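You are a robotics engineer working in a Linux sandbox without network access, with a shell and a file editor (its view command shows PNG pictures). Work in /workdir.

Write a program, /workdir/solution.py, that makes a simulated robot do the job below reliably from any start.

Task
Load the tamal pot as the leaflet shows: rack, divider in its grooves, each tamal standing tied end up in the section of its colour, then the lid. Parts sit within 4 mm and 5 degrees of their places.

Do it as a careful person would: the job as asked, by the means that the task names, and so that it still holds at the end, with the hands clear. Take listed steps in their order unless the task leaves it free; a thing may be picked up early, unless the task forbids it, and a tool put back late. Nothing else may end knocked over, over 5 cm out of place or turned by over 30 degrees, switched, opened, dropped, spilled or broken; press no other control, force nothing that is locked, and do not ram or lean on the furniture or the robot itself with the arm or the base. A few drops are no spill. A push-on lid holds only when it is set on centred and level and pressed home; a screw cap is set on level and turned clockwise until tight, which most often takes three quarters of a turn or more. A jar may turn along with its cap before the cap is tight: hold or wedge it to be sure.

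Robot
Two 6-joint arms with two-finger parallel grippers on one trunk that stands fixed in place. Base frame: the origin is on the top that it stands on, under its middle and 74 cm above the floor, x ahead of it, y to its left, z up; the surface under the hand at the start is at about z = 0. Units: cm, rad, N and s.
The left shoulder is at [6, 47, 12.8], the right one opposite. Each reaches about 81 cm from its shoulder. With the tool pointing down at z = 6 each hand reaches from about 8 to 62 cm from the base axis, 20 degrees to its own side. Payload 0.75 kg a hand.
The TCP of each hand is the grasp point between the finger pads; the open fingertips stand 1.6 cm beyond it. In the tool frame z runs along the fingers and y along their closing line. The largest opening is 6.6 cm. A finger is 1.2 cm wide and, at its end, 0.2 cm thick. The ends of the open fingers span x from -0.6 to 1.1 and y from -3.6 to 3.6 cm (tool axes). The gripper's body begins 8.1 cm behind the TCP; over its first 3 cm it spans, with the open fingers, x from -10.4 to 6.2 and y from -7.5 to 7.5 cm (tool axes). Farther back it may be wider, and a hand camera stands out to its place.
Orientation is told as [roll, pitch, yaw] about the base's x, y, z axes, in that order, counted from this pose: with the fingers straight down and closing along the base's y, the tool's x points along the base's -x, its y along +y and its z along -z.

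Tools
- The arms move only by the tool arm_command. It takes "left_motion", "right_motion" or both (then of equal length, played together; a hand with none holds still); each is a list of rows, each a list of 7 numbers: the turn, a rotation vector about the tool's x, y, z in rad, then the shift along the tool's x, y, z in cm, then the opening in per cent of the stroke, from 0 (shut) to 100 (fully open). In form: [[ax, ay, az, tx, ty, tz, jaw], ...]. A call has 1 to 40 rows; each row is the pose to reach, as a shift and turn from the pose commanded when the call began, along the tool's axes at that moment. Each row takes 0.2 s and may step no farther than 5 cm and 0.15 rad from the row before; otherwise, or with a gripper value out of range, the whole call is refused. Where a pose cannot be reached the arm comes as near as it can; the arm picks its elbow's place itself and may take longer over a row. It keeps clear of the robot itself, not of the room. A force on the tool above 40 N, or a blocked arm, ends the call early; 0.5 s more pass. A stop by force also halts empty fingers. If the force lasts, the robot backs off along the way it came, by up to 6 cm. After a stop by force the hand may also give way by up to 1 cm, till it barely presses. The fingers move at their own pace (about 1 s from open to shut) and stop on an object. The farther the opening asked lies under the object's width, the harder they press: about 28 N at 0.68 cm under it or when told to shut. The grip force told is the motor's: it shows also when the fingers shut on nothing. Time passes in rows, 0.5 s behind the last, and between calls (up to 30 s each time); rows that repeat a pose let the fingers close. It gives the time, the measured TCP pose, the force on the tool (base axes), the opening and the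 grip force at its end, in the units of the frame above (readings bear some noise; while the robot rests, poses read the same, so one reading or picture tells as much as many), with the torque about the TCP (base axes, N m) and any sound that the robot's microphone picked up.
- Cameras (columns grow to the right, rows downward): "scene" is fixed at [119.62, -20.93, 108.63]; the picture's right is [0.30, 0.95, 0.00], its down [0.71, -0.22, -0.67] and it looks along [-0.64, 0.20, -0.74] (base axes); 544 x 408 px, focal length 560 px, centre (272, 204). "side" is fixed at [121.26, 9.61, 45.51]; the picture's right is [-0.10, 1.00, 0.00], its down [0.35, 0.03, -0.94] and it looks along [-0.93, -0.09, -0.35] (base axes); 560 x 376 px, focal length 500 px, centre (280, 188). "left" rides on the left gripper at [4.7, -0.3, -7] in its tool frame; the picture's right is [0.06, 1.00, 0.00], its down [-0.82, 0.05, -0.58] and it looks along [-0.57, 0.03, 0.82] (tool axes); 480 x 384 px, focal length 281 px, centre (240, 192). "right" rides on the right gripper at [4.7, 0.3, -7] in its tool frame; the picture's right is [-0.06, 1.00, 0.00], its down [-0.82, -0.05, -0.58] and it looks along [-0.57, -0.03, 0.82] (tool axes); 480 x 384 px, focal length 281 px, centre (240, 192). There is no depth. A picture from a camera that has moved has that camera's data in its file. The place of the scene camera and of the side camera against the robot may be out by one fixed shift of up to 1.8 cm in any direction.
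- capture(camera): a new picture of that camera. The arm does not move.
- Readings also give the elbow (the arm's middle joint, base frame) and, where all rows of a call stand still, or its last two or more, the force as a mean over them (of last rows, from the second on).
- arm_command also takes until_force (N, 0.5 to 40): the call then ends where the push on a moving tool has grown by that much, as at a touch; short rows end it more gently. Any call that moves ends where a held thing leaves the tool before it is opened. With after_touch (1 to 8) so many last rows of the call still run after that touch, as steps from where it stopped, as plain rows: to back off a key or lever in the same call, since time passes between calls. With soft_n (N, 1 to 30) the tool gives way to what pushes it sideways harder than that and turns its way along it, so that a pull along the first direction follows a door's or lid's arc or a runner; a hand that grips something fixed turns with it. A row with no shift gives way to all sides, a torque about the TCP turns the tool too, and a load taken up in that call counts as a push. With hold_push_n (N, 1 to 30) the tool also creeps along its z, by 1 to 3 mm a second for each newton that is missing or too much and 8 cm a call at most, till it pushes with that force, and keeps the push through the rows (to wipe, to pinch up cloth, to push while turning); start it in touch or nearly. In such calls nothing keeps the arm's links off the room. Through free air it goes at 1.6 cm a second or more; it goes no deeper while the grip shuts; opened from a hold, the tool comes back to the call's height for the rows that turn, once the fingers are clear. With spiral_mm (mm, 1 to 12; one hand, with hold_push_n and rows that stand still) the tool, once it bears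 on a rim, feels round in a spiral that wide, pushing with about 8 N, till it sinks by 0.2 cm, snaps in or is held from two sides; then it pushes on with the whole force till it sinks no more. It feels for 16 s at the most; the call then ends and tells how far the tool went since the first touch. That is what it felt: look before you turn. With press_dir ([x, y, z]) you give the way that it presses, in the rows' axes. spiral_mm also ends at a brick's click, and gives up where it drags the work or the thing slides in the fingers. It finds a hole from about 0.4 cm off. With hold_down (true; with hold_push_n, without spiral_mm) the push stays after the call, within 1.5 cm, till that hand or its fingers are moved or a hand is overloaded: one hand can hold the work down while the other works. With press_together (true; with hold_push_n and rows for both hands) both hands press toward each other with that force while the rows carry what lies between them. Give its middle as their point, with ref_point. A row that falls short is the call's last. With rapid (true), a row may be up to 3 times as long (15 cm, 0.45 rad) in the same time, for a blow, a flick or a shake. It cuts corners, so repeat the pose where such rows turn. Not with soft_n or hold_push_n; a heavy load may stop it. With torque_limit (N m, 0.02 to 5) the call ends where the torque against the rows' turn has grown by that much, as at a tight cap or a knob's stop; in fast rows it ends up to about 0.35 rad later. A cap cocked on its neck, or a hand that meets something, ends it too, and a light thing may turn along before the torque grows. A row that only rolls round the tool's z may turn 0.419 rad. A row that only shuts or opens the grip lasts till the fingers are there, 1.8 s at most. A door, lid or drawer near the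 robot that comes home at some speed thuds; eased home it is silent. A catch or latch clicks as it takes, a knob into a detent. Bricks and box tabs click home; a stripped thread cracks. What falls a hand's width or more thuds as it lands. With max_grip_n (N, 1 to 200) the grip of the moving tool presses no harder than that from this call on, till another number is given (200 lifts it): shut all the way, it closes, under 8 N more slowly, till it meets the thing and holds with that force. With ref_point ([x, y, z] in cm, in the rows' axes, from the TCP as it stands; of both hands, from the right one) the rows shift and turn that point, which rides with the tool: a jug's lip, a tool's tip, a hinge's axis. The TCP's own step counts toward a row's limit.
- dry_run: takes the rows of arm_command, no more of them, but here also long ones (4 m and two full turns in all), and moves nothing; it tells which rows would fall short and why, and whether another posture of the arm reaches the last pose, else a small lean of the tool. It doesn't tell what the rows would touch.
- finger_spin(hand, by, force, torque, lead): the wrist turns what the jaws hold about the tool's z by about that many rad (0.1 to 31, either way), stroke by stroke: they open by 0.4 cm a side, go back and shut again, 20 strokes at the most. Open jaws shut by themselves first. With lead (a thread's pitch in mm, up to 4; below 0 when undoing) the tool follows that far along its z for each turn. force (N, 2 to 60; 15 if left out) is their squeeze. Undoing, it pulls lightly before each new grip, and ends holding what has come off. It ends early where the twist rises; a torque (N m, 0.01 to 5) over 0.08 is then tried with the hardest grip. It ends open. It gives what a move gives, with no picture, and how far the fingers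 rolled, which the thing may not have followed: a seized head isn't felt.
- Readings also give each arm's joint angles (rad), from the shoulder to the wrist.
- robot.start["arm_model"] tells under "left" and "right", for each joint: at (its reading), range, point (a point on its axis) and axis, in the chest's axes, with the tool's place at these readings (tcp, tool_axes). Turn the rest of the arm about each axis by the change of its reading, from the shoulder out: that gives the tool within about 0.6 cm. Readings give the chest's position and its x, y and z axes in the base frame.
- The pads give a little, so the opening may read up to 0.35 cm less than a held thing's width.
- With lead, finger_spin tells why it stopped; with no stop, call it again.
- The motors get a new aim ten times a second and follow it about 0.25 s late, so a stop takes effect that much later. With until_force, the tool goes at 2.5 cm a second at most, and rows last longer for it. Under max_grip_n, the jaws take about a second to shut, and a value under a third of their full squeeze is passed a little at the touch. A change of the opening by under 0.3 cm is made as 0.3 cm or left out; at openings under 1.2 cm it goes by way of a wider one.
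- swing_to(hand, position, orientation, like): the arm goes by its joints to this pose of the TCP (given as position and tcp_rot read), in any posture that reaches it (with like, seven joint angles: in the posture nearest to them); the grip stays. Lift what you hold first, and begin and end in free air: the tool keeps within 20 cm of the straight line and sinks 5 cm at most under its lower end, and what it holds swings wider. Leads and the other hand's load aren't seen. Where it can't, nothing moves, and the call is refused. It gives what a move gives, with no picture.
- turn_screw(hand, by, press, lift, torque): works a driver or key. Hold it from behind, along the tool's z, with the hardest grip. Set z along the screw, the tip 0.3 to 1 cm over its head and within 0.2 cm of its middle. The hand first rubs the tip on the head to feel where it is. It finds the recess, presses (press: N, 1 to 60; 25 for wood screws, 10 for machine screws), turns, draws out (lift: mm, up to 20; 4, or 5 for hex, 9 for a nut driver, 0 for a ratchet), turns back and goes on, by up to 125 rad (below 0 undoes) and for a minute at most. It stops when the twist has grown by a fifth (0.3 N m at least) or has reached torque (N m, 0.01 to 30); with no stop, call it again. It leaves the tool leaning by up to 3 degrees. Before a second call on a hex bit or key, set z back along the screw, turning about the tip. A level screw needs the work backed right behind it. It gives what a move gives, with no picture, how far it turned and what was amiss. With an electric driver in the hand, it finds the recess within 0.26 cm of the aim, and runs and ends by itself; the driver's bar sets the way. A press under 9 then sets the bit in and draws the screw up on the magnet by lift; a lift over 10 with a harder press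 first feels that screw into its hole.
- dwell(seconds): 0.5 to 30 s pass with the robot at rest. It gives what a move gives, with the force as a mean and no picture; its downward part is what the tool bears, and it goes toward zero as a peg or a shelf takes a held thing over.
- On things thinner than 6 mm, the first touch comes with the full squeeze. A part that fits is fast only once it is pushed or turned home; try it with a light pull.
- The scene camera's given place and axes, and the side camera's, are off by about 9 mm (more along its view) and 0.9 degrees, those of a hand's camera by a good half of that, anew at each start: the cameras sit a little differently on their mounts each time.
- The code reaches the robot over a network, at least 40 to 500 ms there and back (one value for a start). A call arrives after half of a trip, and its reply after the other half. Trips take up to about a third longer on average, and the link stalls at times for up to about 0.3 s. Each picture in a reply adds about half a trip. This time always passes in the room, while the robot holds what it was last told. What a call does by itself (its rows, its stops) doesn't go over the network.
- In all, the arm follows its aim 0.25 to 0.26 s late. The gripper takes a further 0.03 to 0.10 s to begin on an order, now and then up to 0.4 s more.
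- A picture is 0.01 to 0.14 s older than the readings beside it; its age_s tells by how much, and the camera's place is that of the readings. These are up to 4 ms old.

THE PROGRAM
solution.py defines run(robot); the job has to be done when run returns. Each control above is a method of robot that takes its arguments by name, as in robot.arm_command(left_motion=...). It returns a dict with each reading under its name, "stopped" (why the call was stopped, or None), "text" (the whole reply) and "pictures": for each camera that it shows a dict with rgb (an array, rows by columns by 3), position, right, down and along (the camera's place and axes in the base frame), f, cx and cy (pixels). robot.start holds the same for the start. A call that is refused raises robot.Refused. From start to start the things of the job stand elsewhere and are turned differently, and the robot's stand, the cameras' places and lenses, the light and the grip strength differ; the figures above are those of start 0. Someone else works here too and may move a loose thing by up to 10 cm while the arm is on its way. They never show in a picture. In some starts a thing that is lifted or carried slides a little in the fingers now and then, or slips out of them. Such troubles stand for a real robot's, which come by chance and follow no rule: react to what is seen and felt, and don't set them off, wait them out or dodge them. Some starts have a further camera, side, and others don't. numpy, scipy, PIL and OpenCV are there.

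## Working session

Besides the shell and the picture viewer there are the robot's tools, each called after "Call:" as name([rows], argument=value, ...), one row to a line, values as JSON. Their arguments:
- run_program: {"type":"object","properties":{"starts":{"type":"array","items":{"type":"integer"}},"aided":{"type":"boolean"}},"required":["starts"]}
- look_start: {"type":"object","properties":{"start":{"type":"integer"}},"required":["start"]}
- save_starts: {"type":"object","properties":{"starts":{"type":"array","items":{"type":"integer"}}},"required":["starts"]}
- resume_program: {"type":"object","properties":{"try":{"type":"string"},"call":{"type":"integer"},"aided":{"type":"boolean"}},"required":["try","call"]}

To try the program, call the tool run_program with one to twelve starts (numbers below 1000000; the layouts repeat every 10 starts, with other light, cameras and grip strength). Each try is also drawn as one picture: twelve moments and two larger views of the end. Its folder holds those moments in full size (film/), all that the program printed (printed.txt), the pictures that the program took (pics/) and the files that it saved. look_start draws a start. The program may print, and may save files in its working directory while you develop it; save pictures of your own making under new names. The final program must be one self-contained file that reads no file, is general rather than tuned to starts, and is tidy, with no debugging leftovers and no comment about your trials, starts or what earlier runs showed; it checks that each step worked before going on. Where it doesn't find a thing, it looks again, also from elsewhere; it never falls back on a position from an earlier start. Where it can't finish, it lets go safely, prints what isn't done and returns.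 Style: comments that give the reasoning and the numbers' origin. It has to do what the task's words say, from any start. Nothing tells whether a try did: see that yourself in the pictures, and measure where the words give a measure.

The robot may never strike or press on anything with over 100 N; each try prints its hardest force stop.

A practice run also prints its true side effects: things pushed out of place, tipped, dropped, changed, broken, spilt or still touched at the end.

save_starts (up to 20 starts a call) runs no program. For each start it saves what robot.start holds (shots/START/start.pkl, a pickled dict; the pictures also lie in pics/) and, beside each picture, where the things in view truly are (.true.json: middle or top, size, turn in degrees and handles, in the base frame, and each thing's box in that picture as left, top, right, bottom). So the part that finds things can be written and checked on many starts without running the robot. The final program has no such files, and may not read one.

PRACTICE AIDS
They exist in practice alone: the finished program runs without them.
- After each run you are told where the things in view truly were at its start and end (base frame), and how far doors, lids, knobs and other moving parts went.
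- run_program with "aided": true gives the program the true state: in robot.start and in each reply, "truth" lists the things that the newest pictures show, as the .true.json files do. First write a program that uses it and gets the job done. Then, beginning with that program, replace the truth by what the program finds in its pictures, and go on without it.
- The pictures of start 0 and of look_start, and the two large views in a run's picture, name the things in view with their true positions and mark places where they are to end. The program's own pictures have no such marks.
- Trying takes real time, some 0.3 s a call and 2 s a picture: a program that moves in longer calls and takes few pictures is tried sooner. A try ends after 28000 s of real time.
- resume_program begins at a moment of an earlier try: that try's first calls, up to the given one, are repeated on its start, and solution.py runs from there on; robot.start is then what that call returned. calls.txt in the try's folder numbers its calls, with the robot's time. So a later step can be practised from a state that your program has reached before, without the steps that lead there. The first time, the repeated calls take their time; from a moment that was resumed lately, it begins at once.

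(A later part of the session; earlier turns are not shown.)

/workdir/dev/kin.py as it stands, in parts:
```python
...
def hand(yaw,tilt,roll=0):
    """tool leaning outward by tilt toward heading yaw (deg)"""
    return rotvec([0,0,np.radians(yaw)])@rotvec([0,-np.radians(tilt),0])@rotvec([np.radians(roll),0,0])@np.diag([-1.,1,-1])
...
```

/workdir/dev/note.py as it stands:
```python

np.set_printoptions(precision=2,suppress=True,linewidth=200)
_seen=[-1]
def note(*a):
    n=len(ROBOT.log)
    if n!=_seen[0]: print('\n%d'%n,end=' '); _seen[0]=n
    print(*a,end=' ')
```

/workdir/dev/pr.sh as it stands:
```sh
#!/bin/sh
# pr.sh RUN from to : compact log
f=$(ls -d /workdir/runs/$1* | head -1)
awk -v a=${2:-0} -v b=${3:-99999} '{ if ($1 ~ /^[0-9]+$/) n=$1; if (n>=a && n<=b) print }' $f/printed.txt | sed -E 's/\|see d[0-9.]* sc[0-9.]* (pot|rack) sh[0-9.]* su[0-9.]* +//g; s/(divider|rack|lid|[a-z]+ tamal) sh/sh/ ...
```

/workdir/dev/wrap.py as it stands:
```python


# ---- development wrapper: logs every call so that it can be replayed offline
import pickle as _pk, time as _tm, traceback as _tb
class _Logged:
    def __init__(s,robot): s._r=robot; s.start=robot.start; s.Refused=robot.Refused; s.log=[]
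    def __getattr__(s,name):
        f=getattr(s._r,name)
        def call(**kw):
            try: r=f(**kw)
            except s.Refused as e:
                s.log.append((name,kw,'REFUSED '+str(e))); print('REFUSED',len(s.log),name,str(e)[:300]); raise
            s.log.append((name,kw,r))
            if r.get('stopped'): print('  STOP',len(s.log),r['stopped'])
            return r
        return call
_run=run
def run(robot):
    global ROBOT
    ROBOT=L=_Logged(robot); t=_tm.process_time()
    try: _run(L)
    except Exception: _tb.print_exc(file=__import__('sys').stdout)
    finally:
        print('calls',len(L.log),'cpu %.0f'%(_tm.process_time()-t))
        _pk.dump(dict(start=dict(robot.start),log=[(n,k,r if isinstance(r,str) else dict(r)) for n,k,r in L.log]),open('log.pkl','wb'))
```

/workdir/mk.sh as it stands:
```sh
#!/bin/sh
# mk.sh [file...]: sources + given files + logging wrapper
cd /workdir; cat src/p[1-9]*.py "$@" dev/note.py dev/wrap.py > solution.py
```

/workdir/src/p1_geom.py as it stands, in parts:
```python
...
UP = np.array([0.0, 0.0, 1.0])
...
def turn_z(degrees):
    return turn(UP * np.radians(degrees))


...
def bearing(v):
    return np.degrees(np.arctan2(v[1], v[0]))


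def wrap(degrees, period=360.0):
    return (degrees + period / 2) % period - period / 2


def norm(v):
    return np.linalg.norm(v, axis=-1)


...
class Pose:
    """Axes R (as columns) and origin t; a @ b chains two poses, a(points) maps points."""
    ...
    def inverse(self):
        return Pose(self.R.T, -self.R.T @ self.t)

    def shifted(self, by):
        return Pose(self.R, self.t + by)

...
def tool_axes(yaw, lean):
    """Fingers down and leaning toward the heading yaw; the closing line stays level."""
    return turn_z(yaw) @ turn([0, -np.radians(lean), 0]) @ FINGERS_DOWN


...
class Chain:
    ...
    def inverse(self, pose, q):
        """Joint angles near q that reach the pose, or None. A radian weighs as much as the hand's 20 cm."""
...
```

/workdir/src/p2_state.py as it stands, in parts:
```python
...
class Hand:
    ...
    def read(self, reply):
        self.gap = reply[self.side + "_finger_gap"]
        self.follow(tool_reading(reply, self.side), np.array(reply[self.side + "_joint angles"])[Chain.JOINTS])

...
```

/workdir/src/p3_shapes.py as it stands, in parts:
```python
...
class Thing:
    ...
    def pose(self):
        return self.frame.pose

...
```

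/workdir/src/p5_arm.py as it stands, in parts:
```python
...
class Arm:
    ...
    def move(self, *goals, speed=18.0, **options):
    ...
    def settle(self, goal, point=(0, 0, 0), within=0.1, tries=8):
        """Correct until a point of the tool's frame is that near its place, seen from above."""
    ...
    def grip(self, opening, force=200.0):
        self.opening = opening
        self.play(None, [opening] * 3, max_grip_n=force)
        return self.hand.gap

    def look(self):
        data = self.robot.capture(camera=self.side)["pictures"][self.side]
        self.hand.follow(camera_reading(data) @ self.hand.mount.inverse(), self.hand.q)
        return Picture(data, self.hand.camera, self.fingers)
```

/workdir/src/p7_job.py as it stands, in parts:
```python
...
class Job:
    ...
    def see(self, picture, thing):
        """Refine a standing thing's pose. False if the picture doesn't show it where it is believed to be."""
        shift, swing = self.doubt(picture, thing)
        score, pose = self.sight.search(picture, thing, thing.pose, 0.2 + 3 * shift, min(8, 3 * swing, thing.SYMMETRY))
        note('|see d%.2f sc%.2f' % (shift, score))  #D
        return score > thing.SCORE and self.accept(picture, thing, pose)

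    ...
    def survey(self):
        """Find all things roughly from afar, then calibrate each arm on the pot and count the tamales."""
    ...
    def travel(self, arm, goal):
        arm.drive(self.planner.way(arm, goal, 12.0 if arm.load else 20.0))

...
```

```bash
cd /workdir; for r in 018_start5 018_start0 018_start2; do echo "## $r"; W=400 dev/pr.sh $r | grep -E "==|CAUGHT|gap|STOP|TROUB|shift|home" | sed -E 's/\|see[^|]*//g; s/; the commanded.*//' | cut -c1-170; done
```

```text
## 018_start5
== rack risk 0.2 right yaw 60 lean 15 seat 150 [ 43.47 -17.75 1.2 ] 
39 |gap 0.7 
61 |home [-0.02 0.03 0.33] tilt [ 0.19 -0.02] yaw 149.9 
== divider risk 2.3 left yaw -75 lean 25 seat 180 [51.35 1.59 1.2 ] 
70 |gap 0.14 
107 |home [-0.09 0.02 2.87] tilt [0.31 0.15] yaw 179.8 
== green tamal risk 3.7 left yaw -135 lean 30 seat 0 [23.52 19.68 1.19] 
116 |gap 2.55 
136 |home [4.66 3.63 3.1 ] tilt [-0.57 0.09] yaw -0.4 
== green tamal risk 3.5 left yaw 45 lean 20 seat 180 [ 4.86 18.23 1.2 ] 
145 |gap 2.66 
164 |home [3.66 0.25 3.05] tilt [-0.24 -0.17] yaw -179.2 
== green tamal risk 3.7 left yaw -135 lean 20 seat 0 [14.18 19.02 1.22] 
174 |gap 2.67 STOP 175 stopped in row 5 (left hand): the held thing left the tool
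TROUBLE the left arm was stopped in row 5 (left hand): the held thing left the tool
== green tamal risk 3.6 left yaw 38 lean 20 seat 180 [14.02 18.81 1.2 ] 
187 |gap 2.62 STOP 188 stopped in row 7 (left hand): the held thing left the tool
TROUBLE the left arm was stopped in row 7 (left hand): the held thing left the tool
== green tamal risk 3.0 left yaw -175 lean 15 seat 0 [14.02 19.24 1.2 ] 
202 |gap 2.4 
218 |home [ 4.64 -3.37 3.03] tilt [-0.49 0.27] yaw 0.6 
== red tamal risk 4.4 left yaw -135 lean 35 seat -60 [18.46 14.67 1.2 ] 
227 |gap 2.56 
247 |home [0.56 5.76 3.11] tilt [0.21 0.74] yaw -60.2 
== red tamal risk 4.1 left yaw -135 lean 30 seat -60 [14.8 28.32 1.2 ] 
256 |gap 2.6 STOP 257 stopped in row 9 (left hand): the held thing left the tool
TROUBLE the left arm was stopped in row 9 (left hand): the held thing left the tool
== red tamal risk 4.1 left yaw -136 lean 30 seat -60 [14.72 28.36 1.2 ] 
269 |gap 2.6 STOP 270 stopped in row 12 (left hand): the held thing left the tool
TROUBLE the left arm was stopped in row 12 (left hand): the held thing left the tool
== red tamal risk 4.1 left yaw -135 lean 30 seat -60 [14.66 28.18 1.2 ] 
283 |gap 2.64 STOP 284 stopped in row 4 (left hand): the held thing left the tool
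TROUBLE the left arm was stopped in row 4 (left hand): the held thing left the tool
 arm.move(arm.pose.shifted(part.LIFT * UP), speed=7.0)
## 018_start0
== rack risk 0.2 right yaw 59 lean 15 seat 150 [ 42.22 -18.15 1.2 ] 
36 |gap 0.71 
57 |home [ 0.01 -0.14 0.36] tilt [-0.17 -0.18] yaw 149.9 
== divider risk 2.2 left yaw -76 lean 25 seat 60 [50.11 1.42 1.2 ] 
67 |gap 0.12 
103 |home [0.13 0.1 2.91] tilt [-0.73 0.16] yaw 60.2 
== green tamal risk 3.7 left yaw 43 lean 30 seat 180 [ 3.66 18.91 1.2 ] 
TROUBLE the green tamal is no longer where it was
== green tamal risk 3.7 left yaw 43 lean 30 seat 180 [ 3.66 18.91 1.2 ] 
119 |gap 2.64 
134 |home [4.76 3.33 3.07] tilt [-0.21 -0.62] yaw -179.5 
== green tamal risk 3.9 left yaw -136 lean 20 seat 0 [22.16 20.11 1.18] 
143 |gap 2.67 
162 |home [3.89 0.31 3.02] tilt [0.02 0.53] yaw 0.1 
== green tamal risk 3.6 left yaw 43 lean 15 seat 180 [12.93 19.45 1.2 ] 
171 |gap 2.57 
189 |home [ 4.47 -3.56 3.15] tilt [-0.22 0.85] yaw -179.8 
== red tamal risk 3.9 left yaw -136 lean 35 seat -60 [17.17 15.1 1.2 ] 
198 |gap 2.6 
217 |home [0.49 5.98 3.1 ] tilt [0.57 0.03] yaw -60.3 
== red tamal risk 4.1 left yaw -137 lean 30 seat -60 [13.69 28.69 1.2 ] 
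226 |gap 2.6 
251 |home [-1.9 3.51 3.12] tilt [0.14 0.5 ] yaw -59.8 
== red tamal risk 3.3 left yaw -137 lean 20 seat -60 [12.14 10.08 1.22] 
260 |gap 2.64 
276 |load sc0.33 ang0 [-0.2 0. -0. ] sh0.54 su1.1 sh0.00 su0.0 REJ |at [-5.28 2.51 3.5 ] tilt [3. 1.62] yaw -59.9 [-0.8, 0.9, 1.1] |CAUGHT 
295 |home [-5.69 2.59 3.08] tilt [-0.14 -1.3 ] yaw -59.9 
== pink tamal risk 2.8 left yaw -137 lean 15 seat 60 [17.93 24.39 1.2 ] 
304 |gap 2.57 
324 |home [-5.16 -2.27 3.06] tilt [-0.02 -0.16] yaw 60.3 
== pink tamal risk 2.7 left yaw -137 lean 15 seat 60 [ 8.57 23.73 1.2 ] 
332 |gap 2.67 
351 |home [-1.89 -3.41 3.16] tilt [0.65 0.02] yaw 60.5 
== pink tamal risk 3.4 left yaw -137 lean 15 seat -120 [ 7.86 14.42 1.2 ] 
360 |gap 2.6 
378 |home [ 0.69 -5.66 3.07] tilt [-0.3 -0.11] yaw -120.0 
== lid risk 4.2 right yaw 30 lean 55 seat -164 [ 62.22 -16.6 1.2 ] 
389 |gap 3.1 STOP 391 stopped in row 21 (right hand): the held thing left the tool
TROUBLE the right arm was stopped in row 21 (right hand): the held thing left the tool
== lid risk 0.4 right yaw 25 lean 25 seat 161 [ 47.06 -16.37 1.2 ] 
403 |gap 3.07 
418 |load sc0.52 ang-1 [ 0. -0. 0.] sh0.85 su2.9 sh0.52 su0.7 |at [-0.54 -0.26 11.04] tilt [2.85 0.19] yaw 160.9 [-0.6, -1.1, 1.1] |CAUGHT 
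435 |home [-0.01 0.03 10.47] tilt [-0.16 -0.39] yaw 160.8 calls 435 cpu 109
## 018_start2
== rack risk 0.3 right yaw 60 lean 25 seat 149 [ 42.33 -17.58 1.21] 
40 |gap 0.7 
64 |home [-0.07 -0.2 0.34] tilt [-0.47 -0.25] yaw 148.2 
== divider risk 2.4 left yaw -75 lean 25 seat 180 [50.61 1.39 1.21] 
74 |gap 0.16 
106 |home [-0.13 0.01 2.95] tilt [0.19 0.04] yaw -179.6 
== green tamal risk 3.7 left yaw -136 lean 30 seat 0 [23.67 19.18 1.18] 
114 |gap 2.57 STOP 116 stopped in row 20 (left hand): the held thing left the tool
TROUBLE the left arm was stopped in row 20 (left hand): the held thing left the tool
== green tamal risk 3.7 left yaw -136 lean 30 seat 0 [ 4.62 17.84 1.2 ] 
TROUBLE the green tamal is no longer where it was
== green tamal risk 3.7 left yaw 44 lean 30 seat 180 [ 4.62 17.83 1.2 ] 
144 |gap 2.69 
161 |home [4.59 3.42 3.16] tilt [-0.05 -0.3 ] yaw -179.3 
== green tamal risk 3.7 left yaw -190 lean 20 seat 180 [22.54 15.95 1.2 ] 
TROUBLE the green tamal is no longer where it was
== green tamal risk 3.7 left yaw -189 lean 20 seat 180 [22.53 16.07 1.2 ] 
TROUBLE the green tamal is no longer where it was
== green tamal risk 3.7 left yaw -189 lean 20 seat 180 [22.48 16.1 1.2 ] 
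TROUBLE the green tamal is no longer where it was
```

View /workdir/runs/018_start0/film.png

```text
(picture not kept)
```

```bash
cd /workdir && cat > dev/x6.py <<'EOF'

def run(robot):
    job = Job(robot); job.survey(); arm = job.arms[0]
    def true(t):
        r = robot.capture(camera='left'); c = t.pose(5.1*UP)
        L = [x for x in r['truth'] if 'tamal' in x['name'] and x['name'].split()[0] == t.colour]
        x = min(L, key=lambda x: norm(np.array(x['centre']) - c)); return np.array(x['centre']), x['tilt']
    tests = [(4.5, 9.55, 20), (6.5, 9.55, 20), (10, 9.55, 20), (20, 9.55, 20), (4.5, 7.0, 20), (6.5, 7.0, 20), (4.5, 9.55, 0), (4.5, 8.0, 20)]
    order = sorted(job.tamales, key=lambda t: norm(t.pose.t - [15, 22, 0]))
    for t, (force, z, lean) in zip(order, tests):
        print('\n##', t.name, t.pose.t, force, z, lean)
        try:
            R = tool_axes(90, lean)
            holds = [Pose(turn_z(k)) @ Pose(R, z * UP - R @ t.PAD) for k in (0, 180)]
            hold = min(holds, key=lambda h: abs(wrap(bearing((t.pose @ h).R[:, 1]) - 90 + 135)))
            arm.opening = 4.2
            job.travel(arm, (t.pose @ hold).shifted((13.5 - z) * UP))
            job.see(arm.look(), t); arm.settle((t.pose @ hold).shifted((13.5 - z) * UP), t.PAD, 0.2)
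            arm.move(t.pose @ hold, speed=6); arm.settle(t.pose @ hold, t.PAD, 0.13, 5)
            home = arm.pose
            print('pad', t.pose.inverse()(arm.pose(t.PAD)), 'gap', arm.grip(0, force), arm.reply['left_gripper_force'])
            c0, _ = true(t); z0 = arm.pose.t[2]
            arm.move(home.shifted(1.3 * UP), speed=3)
            for k in range(4):
                c, tilt = true(t); print('   slide %.2f' % (c[2] - c0[2] - arm.pose.t[2] + z0), 'tilt', tilt, 'gap', arm.hand.gap, arm.reply['left_gripper_force'], arm.reply['t'])
                if k < 2: arm.reply = robot.dwell(seconds=8); arm.hand.read(arm.reply)
                elif k == 2: arm.move(home.shifted(5 * UP), home.shifted(1.3 * UP), home.shifted(5 * UP), home.shifted(1.3 * UP), speed=7)
            arm.move(home, speed=3, learn=False)
        except Failed as e:
            print('FAILED', e)
        arm.grip(4.2); arm.move(arm.pose.shifted(6 * UP), speed=6)
EOF
./mk.sh dev/x6.py
```

```text
(no output)
```

Call:
run_program(starts=[5], aided=true)

```text
start 5: the program ran to its end; ended at 431 s after 169 calls; force stops 0; side effects: none; picture: runs/019_start5/film.png
truly, at the start (base frame, cm): steaming rack middle [42.8, -18.0, 7.5], turned 135.0 degrees; pot divider middle [50.2, 3.2, 5.8], turned -165.0 degrees; green tamal middle [13.4, 19.1, 6.4], turned 135.0 degrees; green tamal middle [22.6, 19.8, 6.4], turned 135.0 degrees; green tamal middle [4.2, 18.4, 6.4], turned 135.0 degrees; red tamal middle [14.1, 28.3, 6.4], turned 135.0 degrees; red tamal middle [12.7, 9.9, 6.4], turned 135.0 degrees; red tamal middle [17.7, 14.8, 6.4], turned 135.0 degrees; pink tamal middle [18.4, 24.0, 6.4], turned 135.0 degrees; pink tamal middle [9.2, 23.3, 6.4], turned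 135.0 degrees; pink tamal middle [8.5, 14.1, 6.4], turned 135.0 degrees; domed lid middle [62.8, -16.8, 5.0], turned 135.0 degrees; tamal pot middle [27.9, -1.1, 7.0], turned 135.0 degrees; tamal work board middle [36.4, -0.4, 1.5], turned 135.0 degrees; leaflet middle [21.4, -27.7, 13.3], turned 140.0 degrees
truly, at the end (base frame, cm): steaming rack middle [42.8, -18.0, 7.5], turned 135.0 degrees; pot divider middle [50.2, 3.2, 5.8], turned -165.0 degrees; green tamal middle [13.4, 19.0, 6.4], turned 135.0 degrees; green tamal middle [22.4, 19.7, 6.4], turned 135.0 degrees; green tamal middle [4.3, 18.3, 6.4], turned 136.0 degrees; red tamal middle [14.3, 28.3, 6.4], turned 135.0 degrees; red tamal middle [12.7, 9.9, 6.4], turned 135.0 degrees; red tamal middle [17.6, 14.8, 6.4], turned 135.0 degrees; pink tamal middle [18.4, 24.0, 6.4], turned 135.0 degrees; pink tamal middle [9.2, 23.4, 6.4], turned 135.0 degrees; pink tamal middle [8.5, 14.1, 6.4], turned 135.0 degrees; domed lid middle [62.8, -16.8, 5.0], turned 135.0 degrees; leaflet middle [21.4, -27.7, 13.3], turned 140.0 degrees; tamal pot middle [27.9, -1.1, 7.0], turned 135.0 degrees; tamal work board middle [36.4, -0.4, 1.5], turned 135.0 degrees
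 18.87  1.21] 4.5 9.55 20

32 |see d0.26 sc0.30 green tamal sh0.66 su0.5  pad [ 0.01 -0.02  9.47] gap 2.55 4.0
   slide -1.17 tilt 4 gap 2.03 5.5 105.9
   slide -1.18 tilt 4 gap 2.02 4.2 114.9
   slide -1.19 tilt 4 gap 2.02 5.3 123.8
  STOP 42 stopped in row 4 (left hand): the held thing left the tool; the commanded pose is now the measured one
FAILED the left arm was stopped in row 4 (left hand): the held thing left the tool

## pink tamal [19.12 23.87  1.18] 6.5 9.55 20

46 |see d0.22 sc0.50 pink tamal sh0.67 su1.3  pad [ 0.09 -0.04  9.62] gap 2.66 3.9
   slide 0.08 tilt 1 gap 2.66 3.5 142.0
   slide -0.01 tilt 1 gap 2.66 4.0 150.9
   slide -0.01 tilt 1 gap 2.66 4.7 159.9
   slide 0.05 tilt 2 gap 2.66 3.5 165.5

## pink tamal [ 9.77 23.14  1.21] 10 9.55 20

63 |see d0.22 sc0.56 pink tamal sh0.51 su1.5  pad [ 0.05 -0.01  9.54] gap 2.6 8.0
   slide -0.02 tilt 1 gap 2.6 8.7 185.1
   slide -0.02 tilt 1 gap 2.6 7.9 194.1
   slide -0.01 tilt 1 gap 2.6 7.7 203.0
   slide -0.01 tilt 2 gap 2.6 7.8 208.6

## red tamal [14.78 28.12  1.21] 20 9.55 20

81 |see d0.21 sc0.58 red tamal sh0.70 su1.3  pad [-0.01 -0.03  9.46] gap 2.51 18.8
   slide -0.02 tilt 1 gap 2.51 18.7 227.2
   slide -0.02 tilt 1 gap 2.51 19.2 236.2
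   slide -0.02 tilt 1 gap 2.51 19.4 245.2
   slide -0.02 tilt 2 gap 2.51 19.2 250.8

## red tamal [18.44 14.54  1.2 ] 4.5 7.0 20

99 |see d0.23 sc0.51 red tamal sh0.59 su1.7  pad [0.   0.02 6.97] gap 3.26 4.9
   slide -0.05 tilt 2 gap 3.26 4.1 274.1
   slide -0.07 tilt 2 gap 3.26 4.7 283.1
   slide -0.09 tilt 2 gap 3.26 4.5 292.1
   slide -0.03 tilt 2 gap 3.26 4.7 297.6

## green tamal [23.42 19.63  1.2 ] 6.5 7.0 20

119 |see d0.21 sc0.40 green tamal sh0.56 su1.5  pad [-0.11 -0.05  6.96] gap 3.22 5.9
   slide 0.07 tilt 1 gap 3.22 5.7 316.9
   slide 0.07 tilt 1 gap 3.22 6.2 325.9
   slide 0.07 tilt 1 gap 3.22 6.2 334.9
   slide 0.00 tilt 1 gap 3.22 6.4 340.4

## pink tamal [ 9.18 13.83  1.19] 4.5 9.55 0

137 |see d0.24 sc0.41 pink tamal sh0.45 su1.4 REJ pad [0.1  0.05 9.54] gap 2.66 4.5
   slide -0.08 tilt 3 gap 2.66 4.8 359.4
   slide -0.03 tilt 3 gap 2.66 4.6 368.3
   slide -0.05 tilt 3 gap 2.66 4.5 377.2
   slide -0.04 tilt 3 gap 2.66 4.4 382.8

## green tamal [ 4.86 18.17  1.2 ] 4.5 8.0 20

154 |see d0.27 sc0.35 green tamal sh0.55 su1.4  pad [ 0.1  -0.05  8.01] gap 3.04 4.4
   slide -0.03 tilt 3 gap 3.04 3.9 401.1
   slide -0.07 tilt 3 gap 3.04 4.1 410.1
   slide -0.07 tilt 3 gap 3.04 3.9 419.1
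   slide -0.02 tilt 3 gap 3.04 3.9 424.8
calls 169 cpu 45
```

```bash
cd /workdir && sed -n '/^##/,$p' $(ls -d runs/019*)/printed.txt | cut -c1-200
```

```text
## green tamal [14.14 18.87  1.21] 4.5 9.55 20

32 |see d0.26 sc0.30 green tamal sh0.66 su0.5  pad [ 0.01 -0.02  9.47] gap 2.55 4.0
   slide -1.17 tilt 4 gap 2.03 5.5 105.9
   slide -1.18 tilt 4 gap 2.02 4.2 114.9
   slide -1.19 tilt 4 gap 2.02 5.3 123.8
  STOP 42 stopped in row 4 (left hand): the held thing left the tool; the commanded pose is now the measured one
FAILED the left arm was stopped in row 4 (left hand): the held thing left the tool

## pink tamal [19.12 23.87  1.18] 6.5 9.55 20

46 |see d0.22 sc0.50 pink tamal sh0.67 su1.3  pad [ 0.09 -0.04  9.62] gap 2.66 3.9
   slide 0.08 tilt 1 gap 2.66 3.5 142.0
   slide -0.01 tilt 1 gap 2.66 4.0 150.9
   slide -0.01 tilt 1 gap 2.66 4.7 159.9
   slide 0.05 tilt 2 gap 2.66 3.5 165.5

## pink tamal [ 9.77 23.14  1.21] 10 9.55 20

63 |see d0.22 sc0.56 pink tamal sh0.51 su1.5  pad [ 0.05 -0.01  9.54] gap 2.6 8.0
   slide -0.02 tilt 1 gap 2.6 8.7 185.1
   slide -0.02 tilt 1 gap 2.6 7.9 194.1
   slide -0.01 tilt 1 gap 2.6 7.7 203.0
   slide -0.01 tilt 2 gap 2.6 7.8 208.6

## red tamal [14.78 28.12  1.21] 20 9.55 20

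81 |see d0.21 sc0.58 red tamal sh0.70 su1.3  pad [-0.01 -0.03  9.46] gap 2.51 18.8
   slide -0.02 tilt 1 gap 2.51 18.7 227.2
   slide -0.02 tilt 1 gap 2.51 19.2 236.2
   slide -0.02 tilt 1 gap 2.51 19.4 245.2
   slide -0.02 tilt 2 gap 2.51 19.2 250.8

## red tamal [18.44 14.54  1.2 ] 4.5 7.0 20

99 |see d0.23 sc0.51 red tamal sh0.59 su1.7  pad [0.   0.02 6.97] gap 3.26 4.9
   slide -0.05 tilt 2 gap 3.26 4.1 274.1
   slide -0.07 tilt 2 gap 3.26 4.7 283.1
   slide -0.09 tilt 2 gap 3.26 4.5 292.1
   slide -0.03 tilt 2 gap 3.26 4.7 297.6

## green tamal [23.42 19.63  1.2 ] 6.5 7.0 20

119 |see d0.21 sc0.40 green tamal sh0.56 su1.5  pad [-0.11 -0.05  6.96] gap 3.22 5.9
   slide 0.07 tilt 1 gap 3.22 5.7 316.9
   slide 0.07 tilt 1 gap 3.22 6.2 325.9
   slide 0.07 tilt 1 gap 3.22 6.2 334.9
   slide 0.00 tilt 1 gap 3.22 6.4 340.4

## pink tamal [ 9.18 13.83  1.19] 4.5 9.55 0

137 |see d0.24 sc0.41 pink tamal sh0.45 su1.4 REJ pad [0.1  0.05 9.54] gap 2.66 4.5
   slide -0.08 tilt 3 gap 2.66 4.8 359.4
   slide -0.03 tilt 3 gap 2.66 4.6 368.3
   slide -0.05 tilt 3 gap 2.66 4.5 377.2
   slide -0.04 tilt 3 gap 2.66 4.4 382.8

## green tamal [ 4.86 18.17  1.2 ] 4.5 8.0 20

154 |see d0.27 sc0.35 green tamal sh0.55 su1.4  pad [ 0.1  -0.05  8.01] gap 3.04 4.4
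   slide -0.03 tilt 3 gap 3.04 3.9 401.1
   slide -0.07 tilt 3 gap 3.04 4.1 410.1
   slide -0.07 tilt 3 gap 3.04 3.9 419.1
   slide -0.02 tilt 3 gap 3.04 3.9 424.8
calls 169 cpu 45
```

```bash
cd /workdir && cat > dev/x6.py <<'EOF'

def run(robot):
    job = Job(robot); job.survey(); arm = job.arms[0]
    def true(t):
        r = robot.capture(camera='left'); c = t.pose(5.1*UP)
        L = [x for x in r['truth'] if 'tamal' in x['name'] and x['name'].split()[0] == t.colour]
        x = min(L, key=lambda x: norm(np.array(x['centre']) - c)); return np.array(x['centre']), x['tilt']
    tests = [(4.5, 9.55), (14, 9.55), (4.5, 8.6), (14, 8.6), (6.8, 8.6)]
    order = sorted(job.tamales, key=lambda t: norm(t.pose.t - [15, 22, 0]))
    for n, t in enumerate(order):
        R = tool_axes(90, 22)
        for k in range(5):
            force, z = tests[(k + n) % 5]
            holds = [Pose(turn_z(k)) @ Pose(R, z * UP - R @ t.PAD) for k in (0, 180)]
            hold = min(holds, key=lambda h: abs(wrap(bearing((t.pose @ h).R[:, 1]) - 90 + 135)))
            if k == 0:
                arm.opening = 4.2
                job.travel(arm, (t.pose @ hold).shifted((13.5 - z) * UP))
                job.see(arm.look(), t); arm.settle((t.pose @ hold).shifted((13.5 - z) * UP), t.PAD, 0.2)
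            print('\n##', n, force, z, end=' ')
            try:
                arm.move(t.pose @ hold, speed=6); arm.settle(t.pose @ hold, t.PAD, 0.13, 5)
                home = arm.pose
                print('pad', t.pose.inverse()(arm.pose(t.PAD)), 'gap', arm.grip(0, force), arm.reply['left_gripper_force'], end=' ')
                for up in (1.6, 6, 1.6):
                    arm.move(home.shifted(up * UP), speed=7); print(arm.hand.gap, end=' ')
                arm.move(home, speed=3, learn=False); print(arm.hand.gap, 't', arm.reply['t'], end=' ')
            except Failed as e:
                print('FAILED', end=' ')
                arm.grip(4.2); break
            arm.grip(4.2)
        arm.move(arm.pose.shifted(6 * UP), speed=6)
EOF
./mk.sh dev/x6.py
```

```text
(no output)
```

Call:
run_program(starts=[5,2], aided=true)

```text
start 5: the program ran to its end; ended at 551 s after 262 calls; force stops 0; side effects: none; picture: runs/020_start5/film.png
truly, at the start (base frame, cm): steaming rack middle [42.8, -18.0, 7.5], turned 135.0 degrees; pot divider middle [50.2, 3.2, 5.8], turned -165.0 degrees; green tamal middle [13.4, 19.1, 6.4], turned 135.0 degrees; green tamal middle [22.6, 19.8, 6.4], turned 135.0 degrees; green tamal middle [4.2, 18.4, 6.4], turned 135.0 degrees; red tamal middle [14.1, 28.3, 6.4], turned 135.0 degrees; red tamal middle [12.7, 9.9, 6.4], turned 135.0 degrees; red tamal middle [17.7, 14.8, 6.4], turned 135.0 degrees; pink tamal middle [18.4, 24.0, 6.4], turned 135.0 degrees; pink tamal middle [9.2, 23.3, 6.4], turned 135.0 degrees; pink tamal middle [8.5, 14.1, 6.4], turned 135.0 degrees; domed lid middle [62.8, -16.8, 5.0], turned 135.0 degrees; tamal pot middle [27.9, -1.1, 7.0], turned 135.0 degrees; tamal work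 board middle [36.4, -0.4, 1.5], turned 135.0 degrees; leaflet middle [21.4, -27.7, 13.3], turned 140.0 degrees
truly, at the end (base frame, cm): steaming rack middle [42.8, -18.0, 7.5], turned 135.0 degrees; pot divider middle [50.2, 3.2, 5.8], turned -165.0 degrees; green tamal middle [13.4, 19.2, 6.4], turned 132.0 degrees; green tamal middle [22.7, 19.7, 6.4], turned 135.0 degrees; green tamal middle [4.3, 18.2, 6.4], turned 136.0 degrees; red tamal middle [14.3, 28.3, 6.4], turned 136.0 degrees; red tamal middle [12.9, 9.9, 6.4], turned 136.0 degrees; red tamal middle [17.6, 14.6, 6.4], turned 134.0 degrees; pink tamal middle [18.4, 23.9, 6.4], turned 136.0 degrees; pink tamal middle [9.4, 23.3, 6.4], turned 136.0 degrees; pink tamal middle [8.4, 14.1, 6.4], turned 145.0 degrees; domed lid middle [62.8, -16.8, 5.0], turned 135.0 degrees; leaflet middle [21.4, -27.7, 13.3], turned 140.0 degrees; tamal pot middle [27.9, -1.1, 7.0], turned 135.0 degrees; tamal work board middle [36.4, -0.4, 1.5], turned 135.0 degrees
   -0.    9.63] gap 2.69 3.2 2.69 2.69 2.69 2.69 t 190.2 
83 |see d0.27 sc0.55 pink tamal sh0.45 su1.4 REJ 
## 2 4.5 8.6 pad [0.03 0.03 8.63] gap 2.82 5.0   STOP 88 stopped in row 4 (left hand): the held thing left the tool; the commanded pose is now the measured one
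FAILED 
92 |see d0.27 sc0.55 red tamal sh0.63 su1.3  
## 3 14 8.6 pad [-0.06 -0.01  8.69] gap 2.74 12.9 2.73 2.73 2.73 2.73 t 229.8 
## 3 6.8 8.6 pad [-0.05 -0.07  8.64] gap 2.8 5.1   STOP 104 stopped in row 3 (left hand): the held thing left the tool; the commanded pose is now the measured one
FAILED 
108 |see d0.24 sc0.54 red tamal sh0.60 su1.9  
## 4 6.8 8.6 pad [-0.1  -0.04  8.72] gap 2.8 6.5 2.8 2.8 2.8 2.8 t 262.3 
## 4 4.5 9.55 pad [ 0.03 -0.02  9.74] gap 2.6 4.3 2.6 2.6 2.6 2.6 t 276.8 
## 4 14 9.55 pad [ 0.1  -0.09  9.71] gap 2.49 13.7 2.49 2.49 2.49 2.49 t 290.8 
## 4 4.5 8.6 pad [-0.04  0.03  8.56] gap 2.88 4.5 2.88 2.81 2.81 2.84 t 305.5 
## 4 14 8.6 pad [-0.   -0.08  8.61] gap 2.75 13.3 2.75 2.75 2.75 2.75 t 319.4 
149 |see d0.26 sc0.39 green tamal sh0.53 su0.9  
## 5 4.5 9.55 pad [ 0.07 -0.06  9.54] gap 2.7 3.4 2.7 2.7 2.7 2.7 t 341.2 
## 5 14 9.55 pad [ 0.07 -0.03  9.55] gap 2.53 14.4 2.53 2.53 2.53 2.53 t 355.1 
## 5 4.5 8.6 pad [-0.07  0.02  8.64] gap 2.9 3.4 2.45   STOP 168 stopped in row 6 (left hand): the held thing left the tool; the commanded pose is now the measured one
FAILED 
172 |see d0.26 sc0.54 pink tamal sh0.48 su1.8  
## 6 14 9.55 pad [0.04 0.08 9.59] gap 2.52 14.1 2.52 2.52 2.52 2.52 t 388.8 
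## 6 4.5 8.6 pad [ 0.04 -0.08  8.65] gap 2.88 4.6 2.87 2.87 2.87 2.87 t 402.9 
## 6 14 8.6 pad [-0.03  0.03  8.63] gap 2.74 13.6 2.74 2.74 2.73 2.73 t 418.3 
## 6 6.8 8.6 pad [0.03 0.02 8.62] gap 2.84 5.7 2.84 2.84 2.79 2.79 t 432.4 
## 6 4.5 9.55 pad [-0.09  0.    9.5 ] gap 2.66 4.6 2.62 2.62 2.62 2.62 t 450.4 
215 |see d0.27 sc0.33 green tamal sh0.47 su0.9  
## 7 4.5 8.6 pad [-0.04 -0.05  8.72] gap 2.88 4.9 2.88 2.88 2.88 2.88 t 473.9 
## 7 14 8.6 pad [-0.07 -0.    8.53] gap 2.77 13.3 2.77 2.77 2.77 2.77 t 487.8 
## 7 6.8 8.6 pad [ 0.03 -0.06  8.58] gap 2.89 4.6 2.89 2.89 2.89 2.89 t 501.9 
## 7 4.5 9.55 pad [0.03 0.03 9.7 ] gap 2.6 5.1 2.6 2.6 2.6 2.6 t 515.9 
## 7 14 9.55 pad [0.06 0.09 9.5 ] gap 2.54 14.0 2.54 2.54 2.54 2.54 t 529.3 
255 |see d0.26 sc0.54 red tamal sh0.47 su1.5  
## 8 14 8.6 pad [-0.01 -0.    8.66] gap 2.75 12.8 2.75   STOP 260 stopped in row 6 (left hand): the held thing left the tool; the commanded pose is now the measured one
FAILED calls 262 cpu 46

start 2: the program ran to its end; ended at 326 s after 162 calls; force stops 0; side effects: none; picture: runs/020_start2/film.png
truly, at the start (base frame, cm): steaming rack middle [42.8, -18.0, 7.5], turned 135.0 degrees; pot divider middle [50.2, 3.2, 5.8], turned -165.0 degrees; green tamal middle [13.4, 19.1, 6.4], turned 135.0 degrees; green tamal middle [22.6, 19.8, 6.4], turned 135.0 degrees; green tamal middle [4.2, 18.4, 6.4], turned 135.0 degrees; red tamal middle [14.1, 28.3, 6.4], turned 135.0 degrees; red tamal middle [12.7, 9.9, 6.4], turned 135.0 degrees; red tamal middle [17.7, 14.8, 6.4], turned 135.0 degrees; pink tamal middle [18.4, 24.0, 6.4], turned 135.0 degrees; pink tamal middle [9.2, 23.3, 6.4], turned 135.0 degrees; pink tamal middle [8.5, 14.1, 6.4], turned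 135.0 degrees; domed lid middle [62.8, -16.8, 5.0], turned 135.0 degrees; tamal pot middle [28.0, -1.1, 7.0], turned 135.0 degrees; tamal work board middle [36.4, -0.4, 1.5], turned 135.0 degrees; leaflet middle [22.0, -28.2, 14.4], turned 119.0 degrees
truly, at the end (base frame, cm): steaming rack middle [42.8, -18.0, 7.5], turned 135.0 degrees; pot divider middle [50.2, 3.2, 5.8], turned -165.0 degrees; green tamal middle [13.7, 20.4, 6.5], turned 116.0 degrees; green tamal middle [22.6, 19.8, 6.4], turned 135.0 degrees; green tamal middle [4.2, 20.2, 6.3], turned 124.0 degrees; red tamal middle [14.1, 28.1, 6.4], turned 134.0 degrees; red tamal middle [13.3, 10.9, 6.5], turned 148.0 degrees; red tamal middle [17.7, 14.7, 6.4], turned 141.0 degrees; pink tamal middle [18.3, 23.8, 6.4], turned 136.0 degrees; pink tamal middle [9.1, 23.3, 6.4], turned 138.0 degrees; pink tamal middle [8.5, 13.9, 6.4], turned 139.0 degrees; domed lid middle [62.8, -16.8, 5.0], turned 135.0 degrees; tamal pot middle [28.0, -1.1, 7.0], turned 135.0 degrees; leaflet middle [20.7, -28.3, 14.2], turned 119.0 degrees; tamal work board middle [36.4, -0.4, 1.5], turned 135.0 degrees
0.76 su0.5  
25 |see d0.27 sc0.40 green tamal sh0.57 su2.6  
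## 0 4.5 9.55 pad [-0.06  0.03  9.64] gap 2.73 4.7 2.73 2.73 2.73 2.69 t 95.9 
## 0 14 9.55 pad [ 0.07 -0.05  9.52] gap 2.69 13.0 2.69   STOP 38 stopped in row 8 (left hand): the held thing left the tool; the commanded pose is now the measured one
FAILED 
42 |see d0.26 sc0.46 pink tamal sh0.46 su2.3  
## 1 14 9.55 pad [-0.05  0.07  9.5 ] gap 2.57 11.7 2.57 2.57 2.57 2.57 t 125.7 
## 1 4.5 8.6 pad [-0.05 -0.08  8.85] gap 2.92 3.4 2.92 2.92 2.92 2.92 t 140.5 
## 1 14 8.6 pad [0.01 0.03 8.55] gap 2.85 11.8 2.85 2.85 2.85 2.85 t 152.9 
## 1 6.8 8.6 pad [-0.01  0.1   8.44] gap 2.96 5.9 2.96 2.96 2.96 2.96 t 167.4 
## 1 4.5 9.55 pad [ 0.05 -0.09  9.64] gap 2.77 3.1 2.77 2.77 2.77 2.77 t 180.6 
84 |see d0.49 sc0.46 pink tamal sh0.00 su0.0 REJ 
## 2 4.5 8.6 pad [-0.06  0.1   8.59] gap 2.85 4.3   STOP 90 stopped in row 4 (left hand): the held thing left the tool; the commanded pose is now the measured one
FAILED 
94 |see d0.50 sc0.54 red tamal sh0.52 su2.5  
## 3 14 8.6 pad [-0.06  0.08  8.52] gap 2.73 11.0 2.73 2.73 2.73 2.73 t 217.1 
## 3 6.8 8.6 pad [-0.05  0.04  8.49] gap 2.96 5.3 2.96 2.96   STOP 112 stopped in row 8 (left hand): the held thing left the tool; the commanded pose is now the measured one
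FAILED 
116 |see d0.27 sc0.45 red tamal sh0.32 su1.6 REJ 
## 4 6.8 8.6 pad [-0.06 -0.1   8.58] gap 2.77 5.6   STOP 119 stopped in row 4 (left hand): the held thing left the tool; the commanded pose is now the measured one
FAILED 
123 |see d0.27 sc0.37 green tamal sh0.46 su1.1  
## 5 4.5 9.55 pad [-0.01  0.05  9.56] gap 2.77 2.8   STOP 127 stopped in row 5 (left hand): the held thing left the tool; the commanded pose is now the measured one
FAILED 
131 |see d0.24 sc0.43 pink tamal sh0.32 su0.8 REJ 
## 6 14 9.55 pad [-0.11  0.04  9.72] gap 2.15 11.6 2.11 2.07 2.07 2.03 t 283.9 
## 6 4.5 8.6 pad [-0.   -0.06  8.53] gap 2.65 4.0   STOP 143 stopped in row 5 (left hand): the held thing left the tool; the commanded pose is now the measured one
FAILED 
147 |see d0.48 sc0.31 green tamal sh0.00 su0.0 REJ 
## 7 4.5 8.6 pad [-0.05 -0.02  8.53] gap 2.77 3.8 2.77   STOP 152 stopped in row 7 (left hand): the held thing left the tool; the commanded pose is now the measured one
FAILED 
156 |see d0.28 sc0.43 red tamal sh0.00 su0.0 REJ 
## 8 14 8.6 pad [-0.01 -0.03  8.54] gap 2.42 11.4   STOP 160 stopped in row 4 (left hand): the held thing left the tool; the commanded pose is now the measured one
FAILED calls 162 cpu 42
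```

```bash
cd /workdir && for d in runs/020*; do echo $d; grep -A1 '^##' $d/printed.txt | grep -E "^##|FAILED" | cut -c1-130; done
```

```text
runs/020_start2
## 0 4.5 9.55 pad [-0.06  0.03  9.64] gap 2.73 4.7 2.73 2.73 2.73 2.69 t 95.9 
## 0 14 9.55 pad [ 0.07 -0.05  9.52] gap 2.69 13.0 2.69   STOP 38 stopped in row 8 (left hand): the held thing left the tool; the 
FAILED 
## 1 14 9.55 pad [-0.05  0.07  9.5 ] gap 2.57 11.7 2.57 2.57 2.57 2.57 t 125.7 
## 1 4.5 8.6 pad [-0.05 -0.08  8.85] gap 2.92 3.4 2.92 2.92 2.92 2.92 t 140.5 
## 1 14 8.6 pad [0.01 0.03 8.55] gap 2.85 11.8 2.85 2.85 2.85 2.85 t 152.9 
## 1 6.8 8.6 pad [-0.01  0.1   8.44] gap 2.96 5.9 2.96 2.96 2.96 2.96 t 167.4 
## 1 4.5 9.55 pad [ 0.05 -0.09  9.64] gap 2.77 3.1 2.77 2.77 2.77 2.77 t 180.6 
## 2 4.5 8.6 pad [-0.06  0.1   8.59] gap 2.85 4.3   STOP 90 stopped in row 4 (left hand): the held thing left the tool; the comman
FAILED 
## 3 14 8.6 pad [-0.06  0.08  8.52] gap 2.73 11.0 2.73 2.73 2.73 2.73 t 217.1 
## 3 6.8 8.6 pad [-0.05  0.04  8.49] gap 2.96 5.3 2.96 2.96   STOP 112 stopped in row 8 (left hand): the held thing left the tool;
FAILED 
## 4 6.8 8.6 pad [-0.06 -0.1   8.58] gap 2.77 5.6   STOP 119 stopped in row 4 (left hand): the held thing left the tool; the comma
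FAILED 
## 5 4.5 9.55 pad [-0.01  0.05  9.56] gap 2.77 2.8   STOP 127 stopped in row 5 (left hand): the held thing left the tool; the comm
FAILED 
## 6 14 9.55 pad [-0.11  0.04  9.72] gap 2.15 11.6 2.11 2.07 2.07 2.03 t 283.9 
## 6 4.5 8.6 pad [-0.   -0.06  8.53] gap 2.65 4.0   STOP 143 stopped in row 5 (left hand): the held thing left the tool; the comma
FAILED 
## 7 4.5 8.6 pad [-0.05 -0.02  8.53] gap 2.77 3.8 2.77   STOP 152 stopped in row 7 (left hand): the held thing left the tool; the 
FAILED 
## 8 14 8.6 pad [-0.01 -0.03  8.54] gap 2.42 11.4   STOP 160 stopped in row 4 (left hand): the held thing left the tool; the comma
FAILED calls 162 cpu 42
runs/020_start5
## 0 4.5 9.55 pad [-0.01  0.04  9.6 ] gap 2.67 4.0   STOP 36 stopped in row 3 (left hand): the held thing left the tool; the comma
FAILED 
## 1 14 9.55 pad [-0.04  0.01  9.45] gap 2.54 14.3 2.54 2.54 2.54 2.54 t 130.4 
## 1 4.5 8.6 pad [ 0.01 -0.07  8.63] gap 2.9 3.2 2.9 2.9 2.9 2.9 t 144.4 
## 1 14 8.6 pad [ 0.01 -0.01  8.7 ] gap 2.74 13.3 2.74 2.74 2.74 2.74 t 161.4 
## 1 6.8 8.6 pad [ 0.1  -0.05  8.53] gap 2.87 6.1 2.87 2.87 2.87 2.87 t 175.7 
## 1 4.5 9.55 pad [ 0.   -0.    9.63] gap 2.69 3.2 2.69 2.69 2.69 2.69 t 190.2 
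## 2 4.5 8.6 pad [0.03 0.03 8.63] gap 2.82 5.0   STOP 88 stopped in row 4 (left hand): the held thing left the tool; the commanded
FAILED 
## 3 14 8.6 pad [-0.06 -0.01  8.69] gap 2.74 12.9 2.73 2.73 2.73 2.73 t 229.8 
## 3 6.8 8.6 pad [-0.05 -0.07  8.64] gap 2.8 5.1   STOP 104 stopped in row 3 (left hand): the held thing left the tool; the comman
FAILED 
## 4 6.8 8.6 pad [-0.1  -0.04  8.72] gap 2.8 6.5 2.8 2.8 2.8 2.8 t 262.3 
## 4 4.5 9.55 pad [ 0.03 -0.02  9.74] gap 2.6 4.3 2.6 2.6 2.6 2.6 t 276.8 
## 4 14 9.55 pad [ 0.1  -0.09  9.71] gap 2.49 13.7 2.49 2.49 2.49 2.49 t 290.8 
## 4 4.5 8.6 pad [-0.04  0.03  8.56] gap 2.88 4.5 2.88 2.81 2.81 2.84 t 305.5 
## 4 14 8.6 pad [-0.   -0.08  8.61] gap 2.75 13.3 2.75 2.75 2.75 2.75 t 319.4 
## 5 4.5 9.55 pad [ 0.07 -0.06  9.54] gap 2.7 3.4 2.7 2.7 2.7 2.7 t 341.2 
## 5 14 9.55 pad [ 0.07 -0.03  9.55] gap 2.53 14.4 2.53 2.53 2.53 2.53 t 355.1 
## 5 4.5 8.6 pad [-0.07  0.02  8.64] gap 2.9 3.4 2.45   STOP 168 stopped in row 6 (left hand): the held thing left the tool; the c
FAILED 
## 6 14 9.55 pad [0.04 0.08 9.59] gap 2.52 14.1 2.52 2.52 2.52 2.52 t 388.8 
## 6 4.5 8.6 pad [ 0.04 -0.08  8.65] gap 2.88 4.6 2.87 2.87 2.87 2.87 t 402.9 
## 6 14 8.6 pad [-0.03  0.03  8.63] gap 2.74 13.6 2.74 2.74 2.73 2.73 t 418.3 
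## 6 6.8 8.6 pad [0.03 0.02 8.62] gap 2.84 5.7 2.84 2.84 2.79 2.79 t 432.4 
## 6 4.5 9.55 pad [-0.09  0.    9.5 ] gap 2.66 4.6 2.62 2.62 2.62 2.62 t 450.4 
## 7 4.5 8.6 pad [-0.04 -0.05  8.72] gap 2.88 4.9 2.88 2.88 2.88 2.88 t 473.9 
## 7 14 8.6 pad [-0.07 -0.    8.53] gap 2.77 13.3 2.77 2.77 2.77 2.77 t 487.8 
## 7 6.8 8.6 pad [ 0.03 -0.06  8.58] gap 2.89 4.6 2.89 2.89 2.89 2.89 t 501.9 
## 7 4.5 9.55 pad [0.03 0.03 9.7 ] gap 2.6 5.1 2.6 2.6 2.6 2.6 t 515.9 
## 7 14 9.55 pad [0.06 0.09 9.5 ] gap 2.54 14.0 2.54 2.54 2.54 2.54 t 529.3 
## 8 14 8.6 pad [-0.01 -0.    8.66] gap 2.75 12.8 2.75   STOP 260 stopped in row 6 (left hand): the held thing left the tool; the 
FAILED calls 262 cpu 46
```

```bash
cd /workdir && cat > dev/x7.py <<'EOF'

def run(robot):
    job = Job(robot); job.survey(); arm = job.arms[0]
    def true(t):
        r = robot.capture(camera='left'); c = t.pose(5.1*UP)
        L = [x for x in r['truth'] if 'tamal' in x['name'] and x['name'].split()[0] == t.colour]
        x = min(L, key=lambda x: norm(np.array(x['centre']) - c)); return np.array(x['centre']), x['tilt'], x['yaw'], x['size']
    order = sorted(job.tamales, key=lambda t: norm(t.pose.t - [22, 20, 0]))
    t = order[0]
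    for yaw in (90, 0):
        R = tool_axes(yaw, 0)
        mk = lambda z: min([t.pose @ Pose(turn_z(k)) @ Pose(R, z * UP - R @ t.PAD) for k in (0, 180)], key=lambda h: abs(wrap(bearing(h.R[:, 1]) - 90 + 90)))
        arm.opening = 4.2
        job.travel(arm, mk(13.5)); job.see(arm.look(), t)
        for z in (11.1, 10.8, 10.5, 10.2, 9.9, 9.6, 9.2, 8.8, 8.3, 7.8, 7.2, 6.5, 5.7, 5.0):
            arm.settle(mk(z), t.PAD, 0.12, 5)
            g = arm.grip(0, 3.0)
            print('\n##', yaw, 'pad', t.pose.inverse()(arm.pose(t.PAD)), 'gap', g, arm.reply['left_gripper_force'], true(t) if z in (11.1, 5.0) else '', end=' ')
            arm.grip(4.2)
        arm.move(mk(14), speed=6)
    tests = [(4.5, 9.55), (4.5, 7.0), (4.5, 5.0), (14, 7.0), (14, 5.0)]
    for n, t in enumerate(order[1:]):
        R = tool_axes(90, 12)
        for k in range(5):
            force, z = tests[(k + n + 1) % 5]
            holds = [Pose(turn_z(k)) @ Pose(R, z * UP - R @ t.PAD) for k in (0, 180)]
            hold = min(holds, key=lambda h: abs(wrap(bearing((t.pose @ h).R[:, 1]) - 90 + 135)))
            if k == 0:
                arm.opening = 4.2
                job.travel(arm, (t.pose @ hold).shifted((13.5 - z) * UP))
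                job.see(arm.look(), t); arm.settle((t.pose @ hold).shifted((13.5 - z) * UP), t.PAD, 0.2)
            print('\n##', n, force, z, end=' ')
            try:
                arm.move(t.pose @ hold, speed=6); arm.settle(t.pose @ hold, t.PAD, 0.13, 5)
                home = arm.pose
                print('pad', t.pose.inverse()(arm.pose(t.PAD)), 'gap', arm.grip(0, force), arm.reply['left_gripper_force'], end=' ')
                for up in (1.6, 6, 2.4):
                    arm.move(home.shifted(up * UP), speed=7); print(arm.hand.gap, end=' ')
                c, tilt, yw, _ = true(t); slide = c[2] - 6.4 - arm.pose.t[2] + home.t[2]; print('slide %.2f' % slide, tilt, yw, end=' ')
                arm.move(home.shifted(-slide * UP), speed=3, learn=False)
            except Failed as e:
                print('FAILED', end=' ')
                arm.grip(4.2); break
            arm.grip(4.2)
        arm.move(arm.pose.shifted((15.5 - arm.pose.t[2]) * UP), speed=6)
EOF
./mk.sh dev/x7.py
```

```text
(no output)
```

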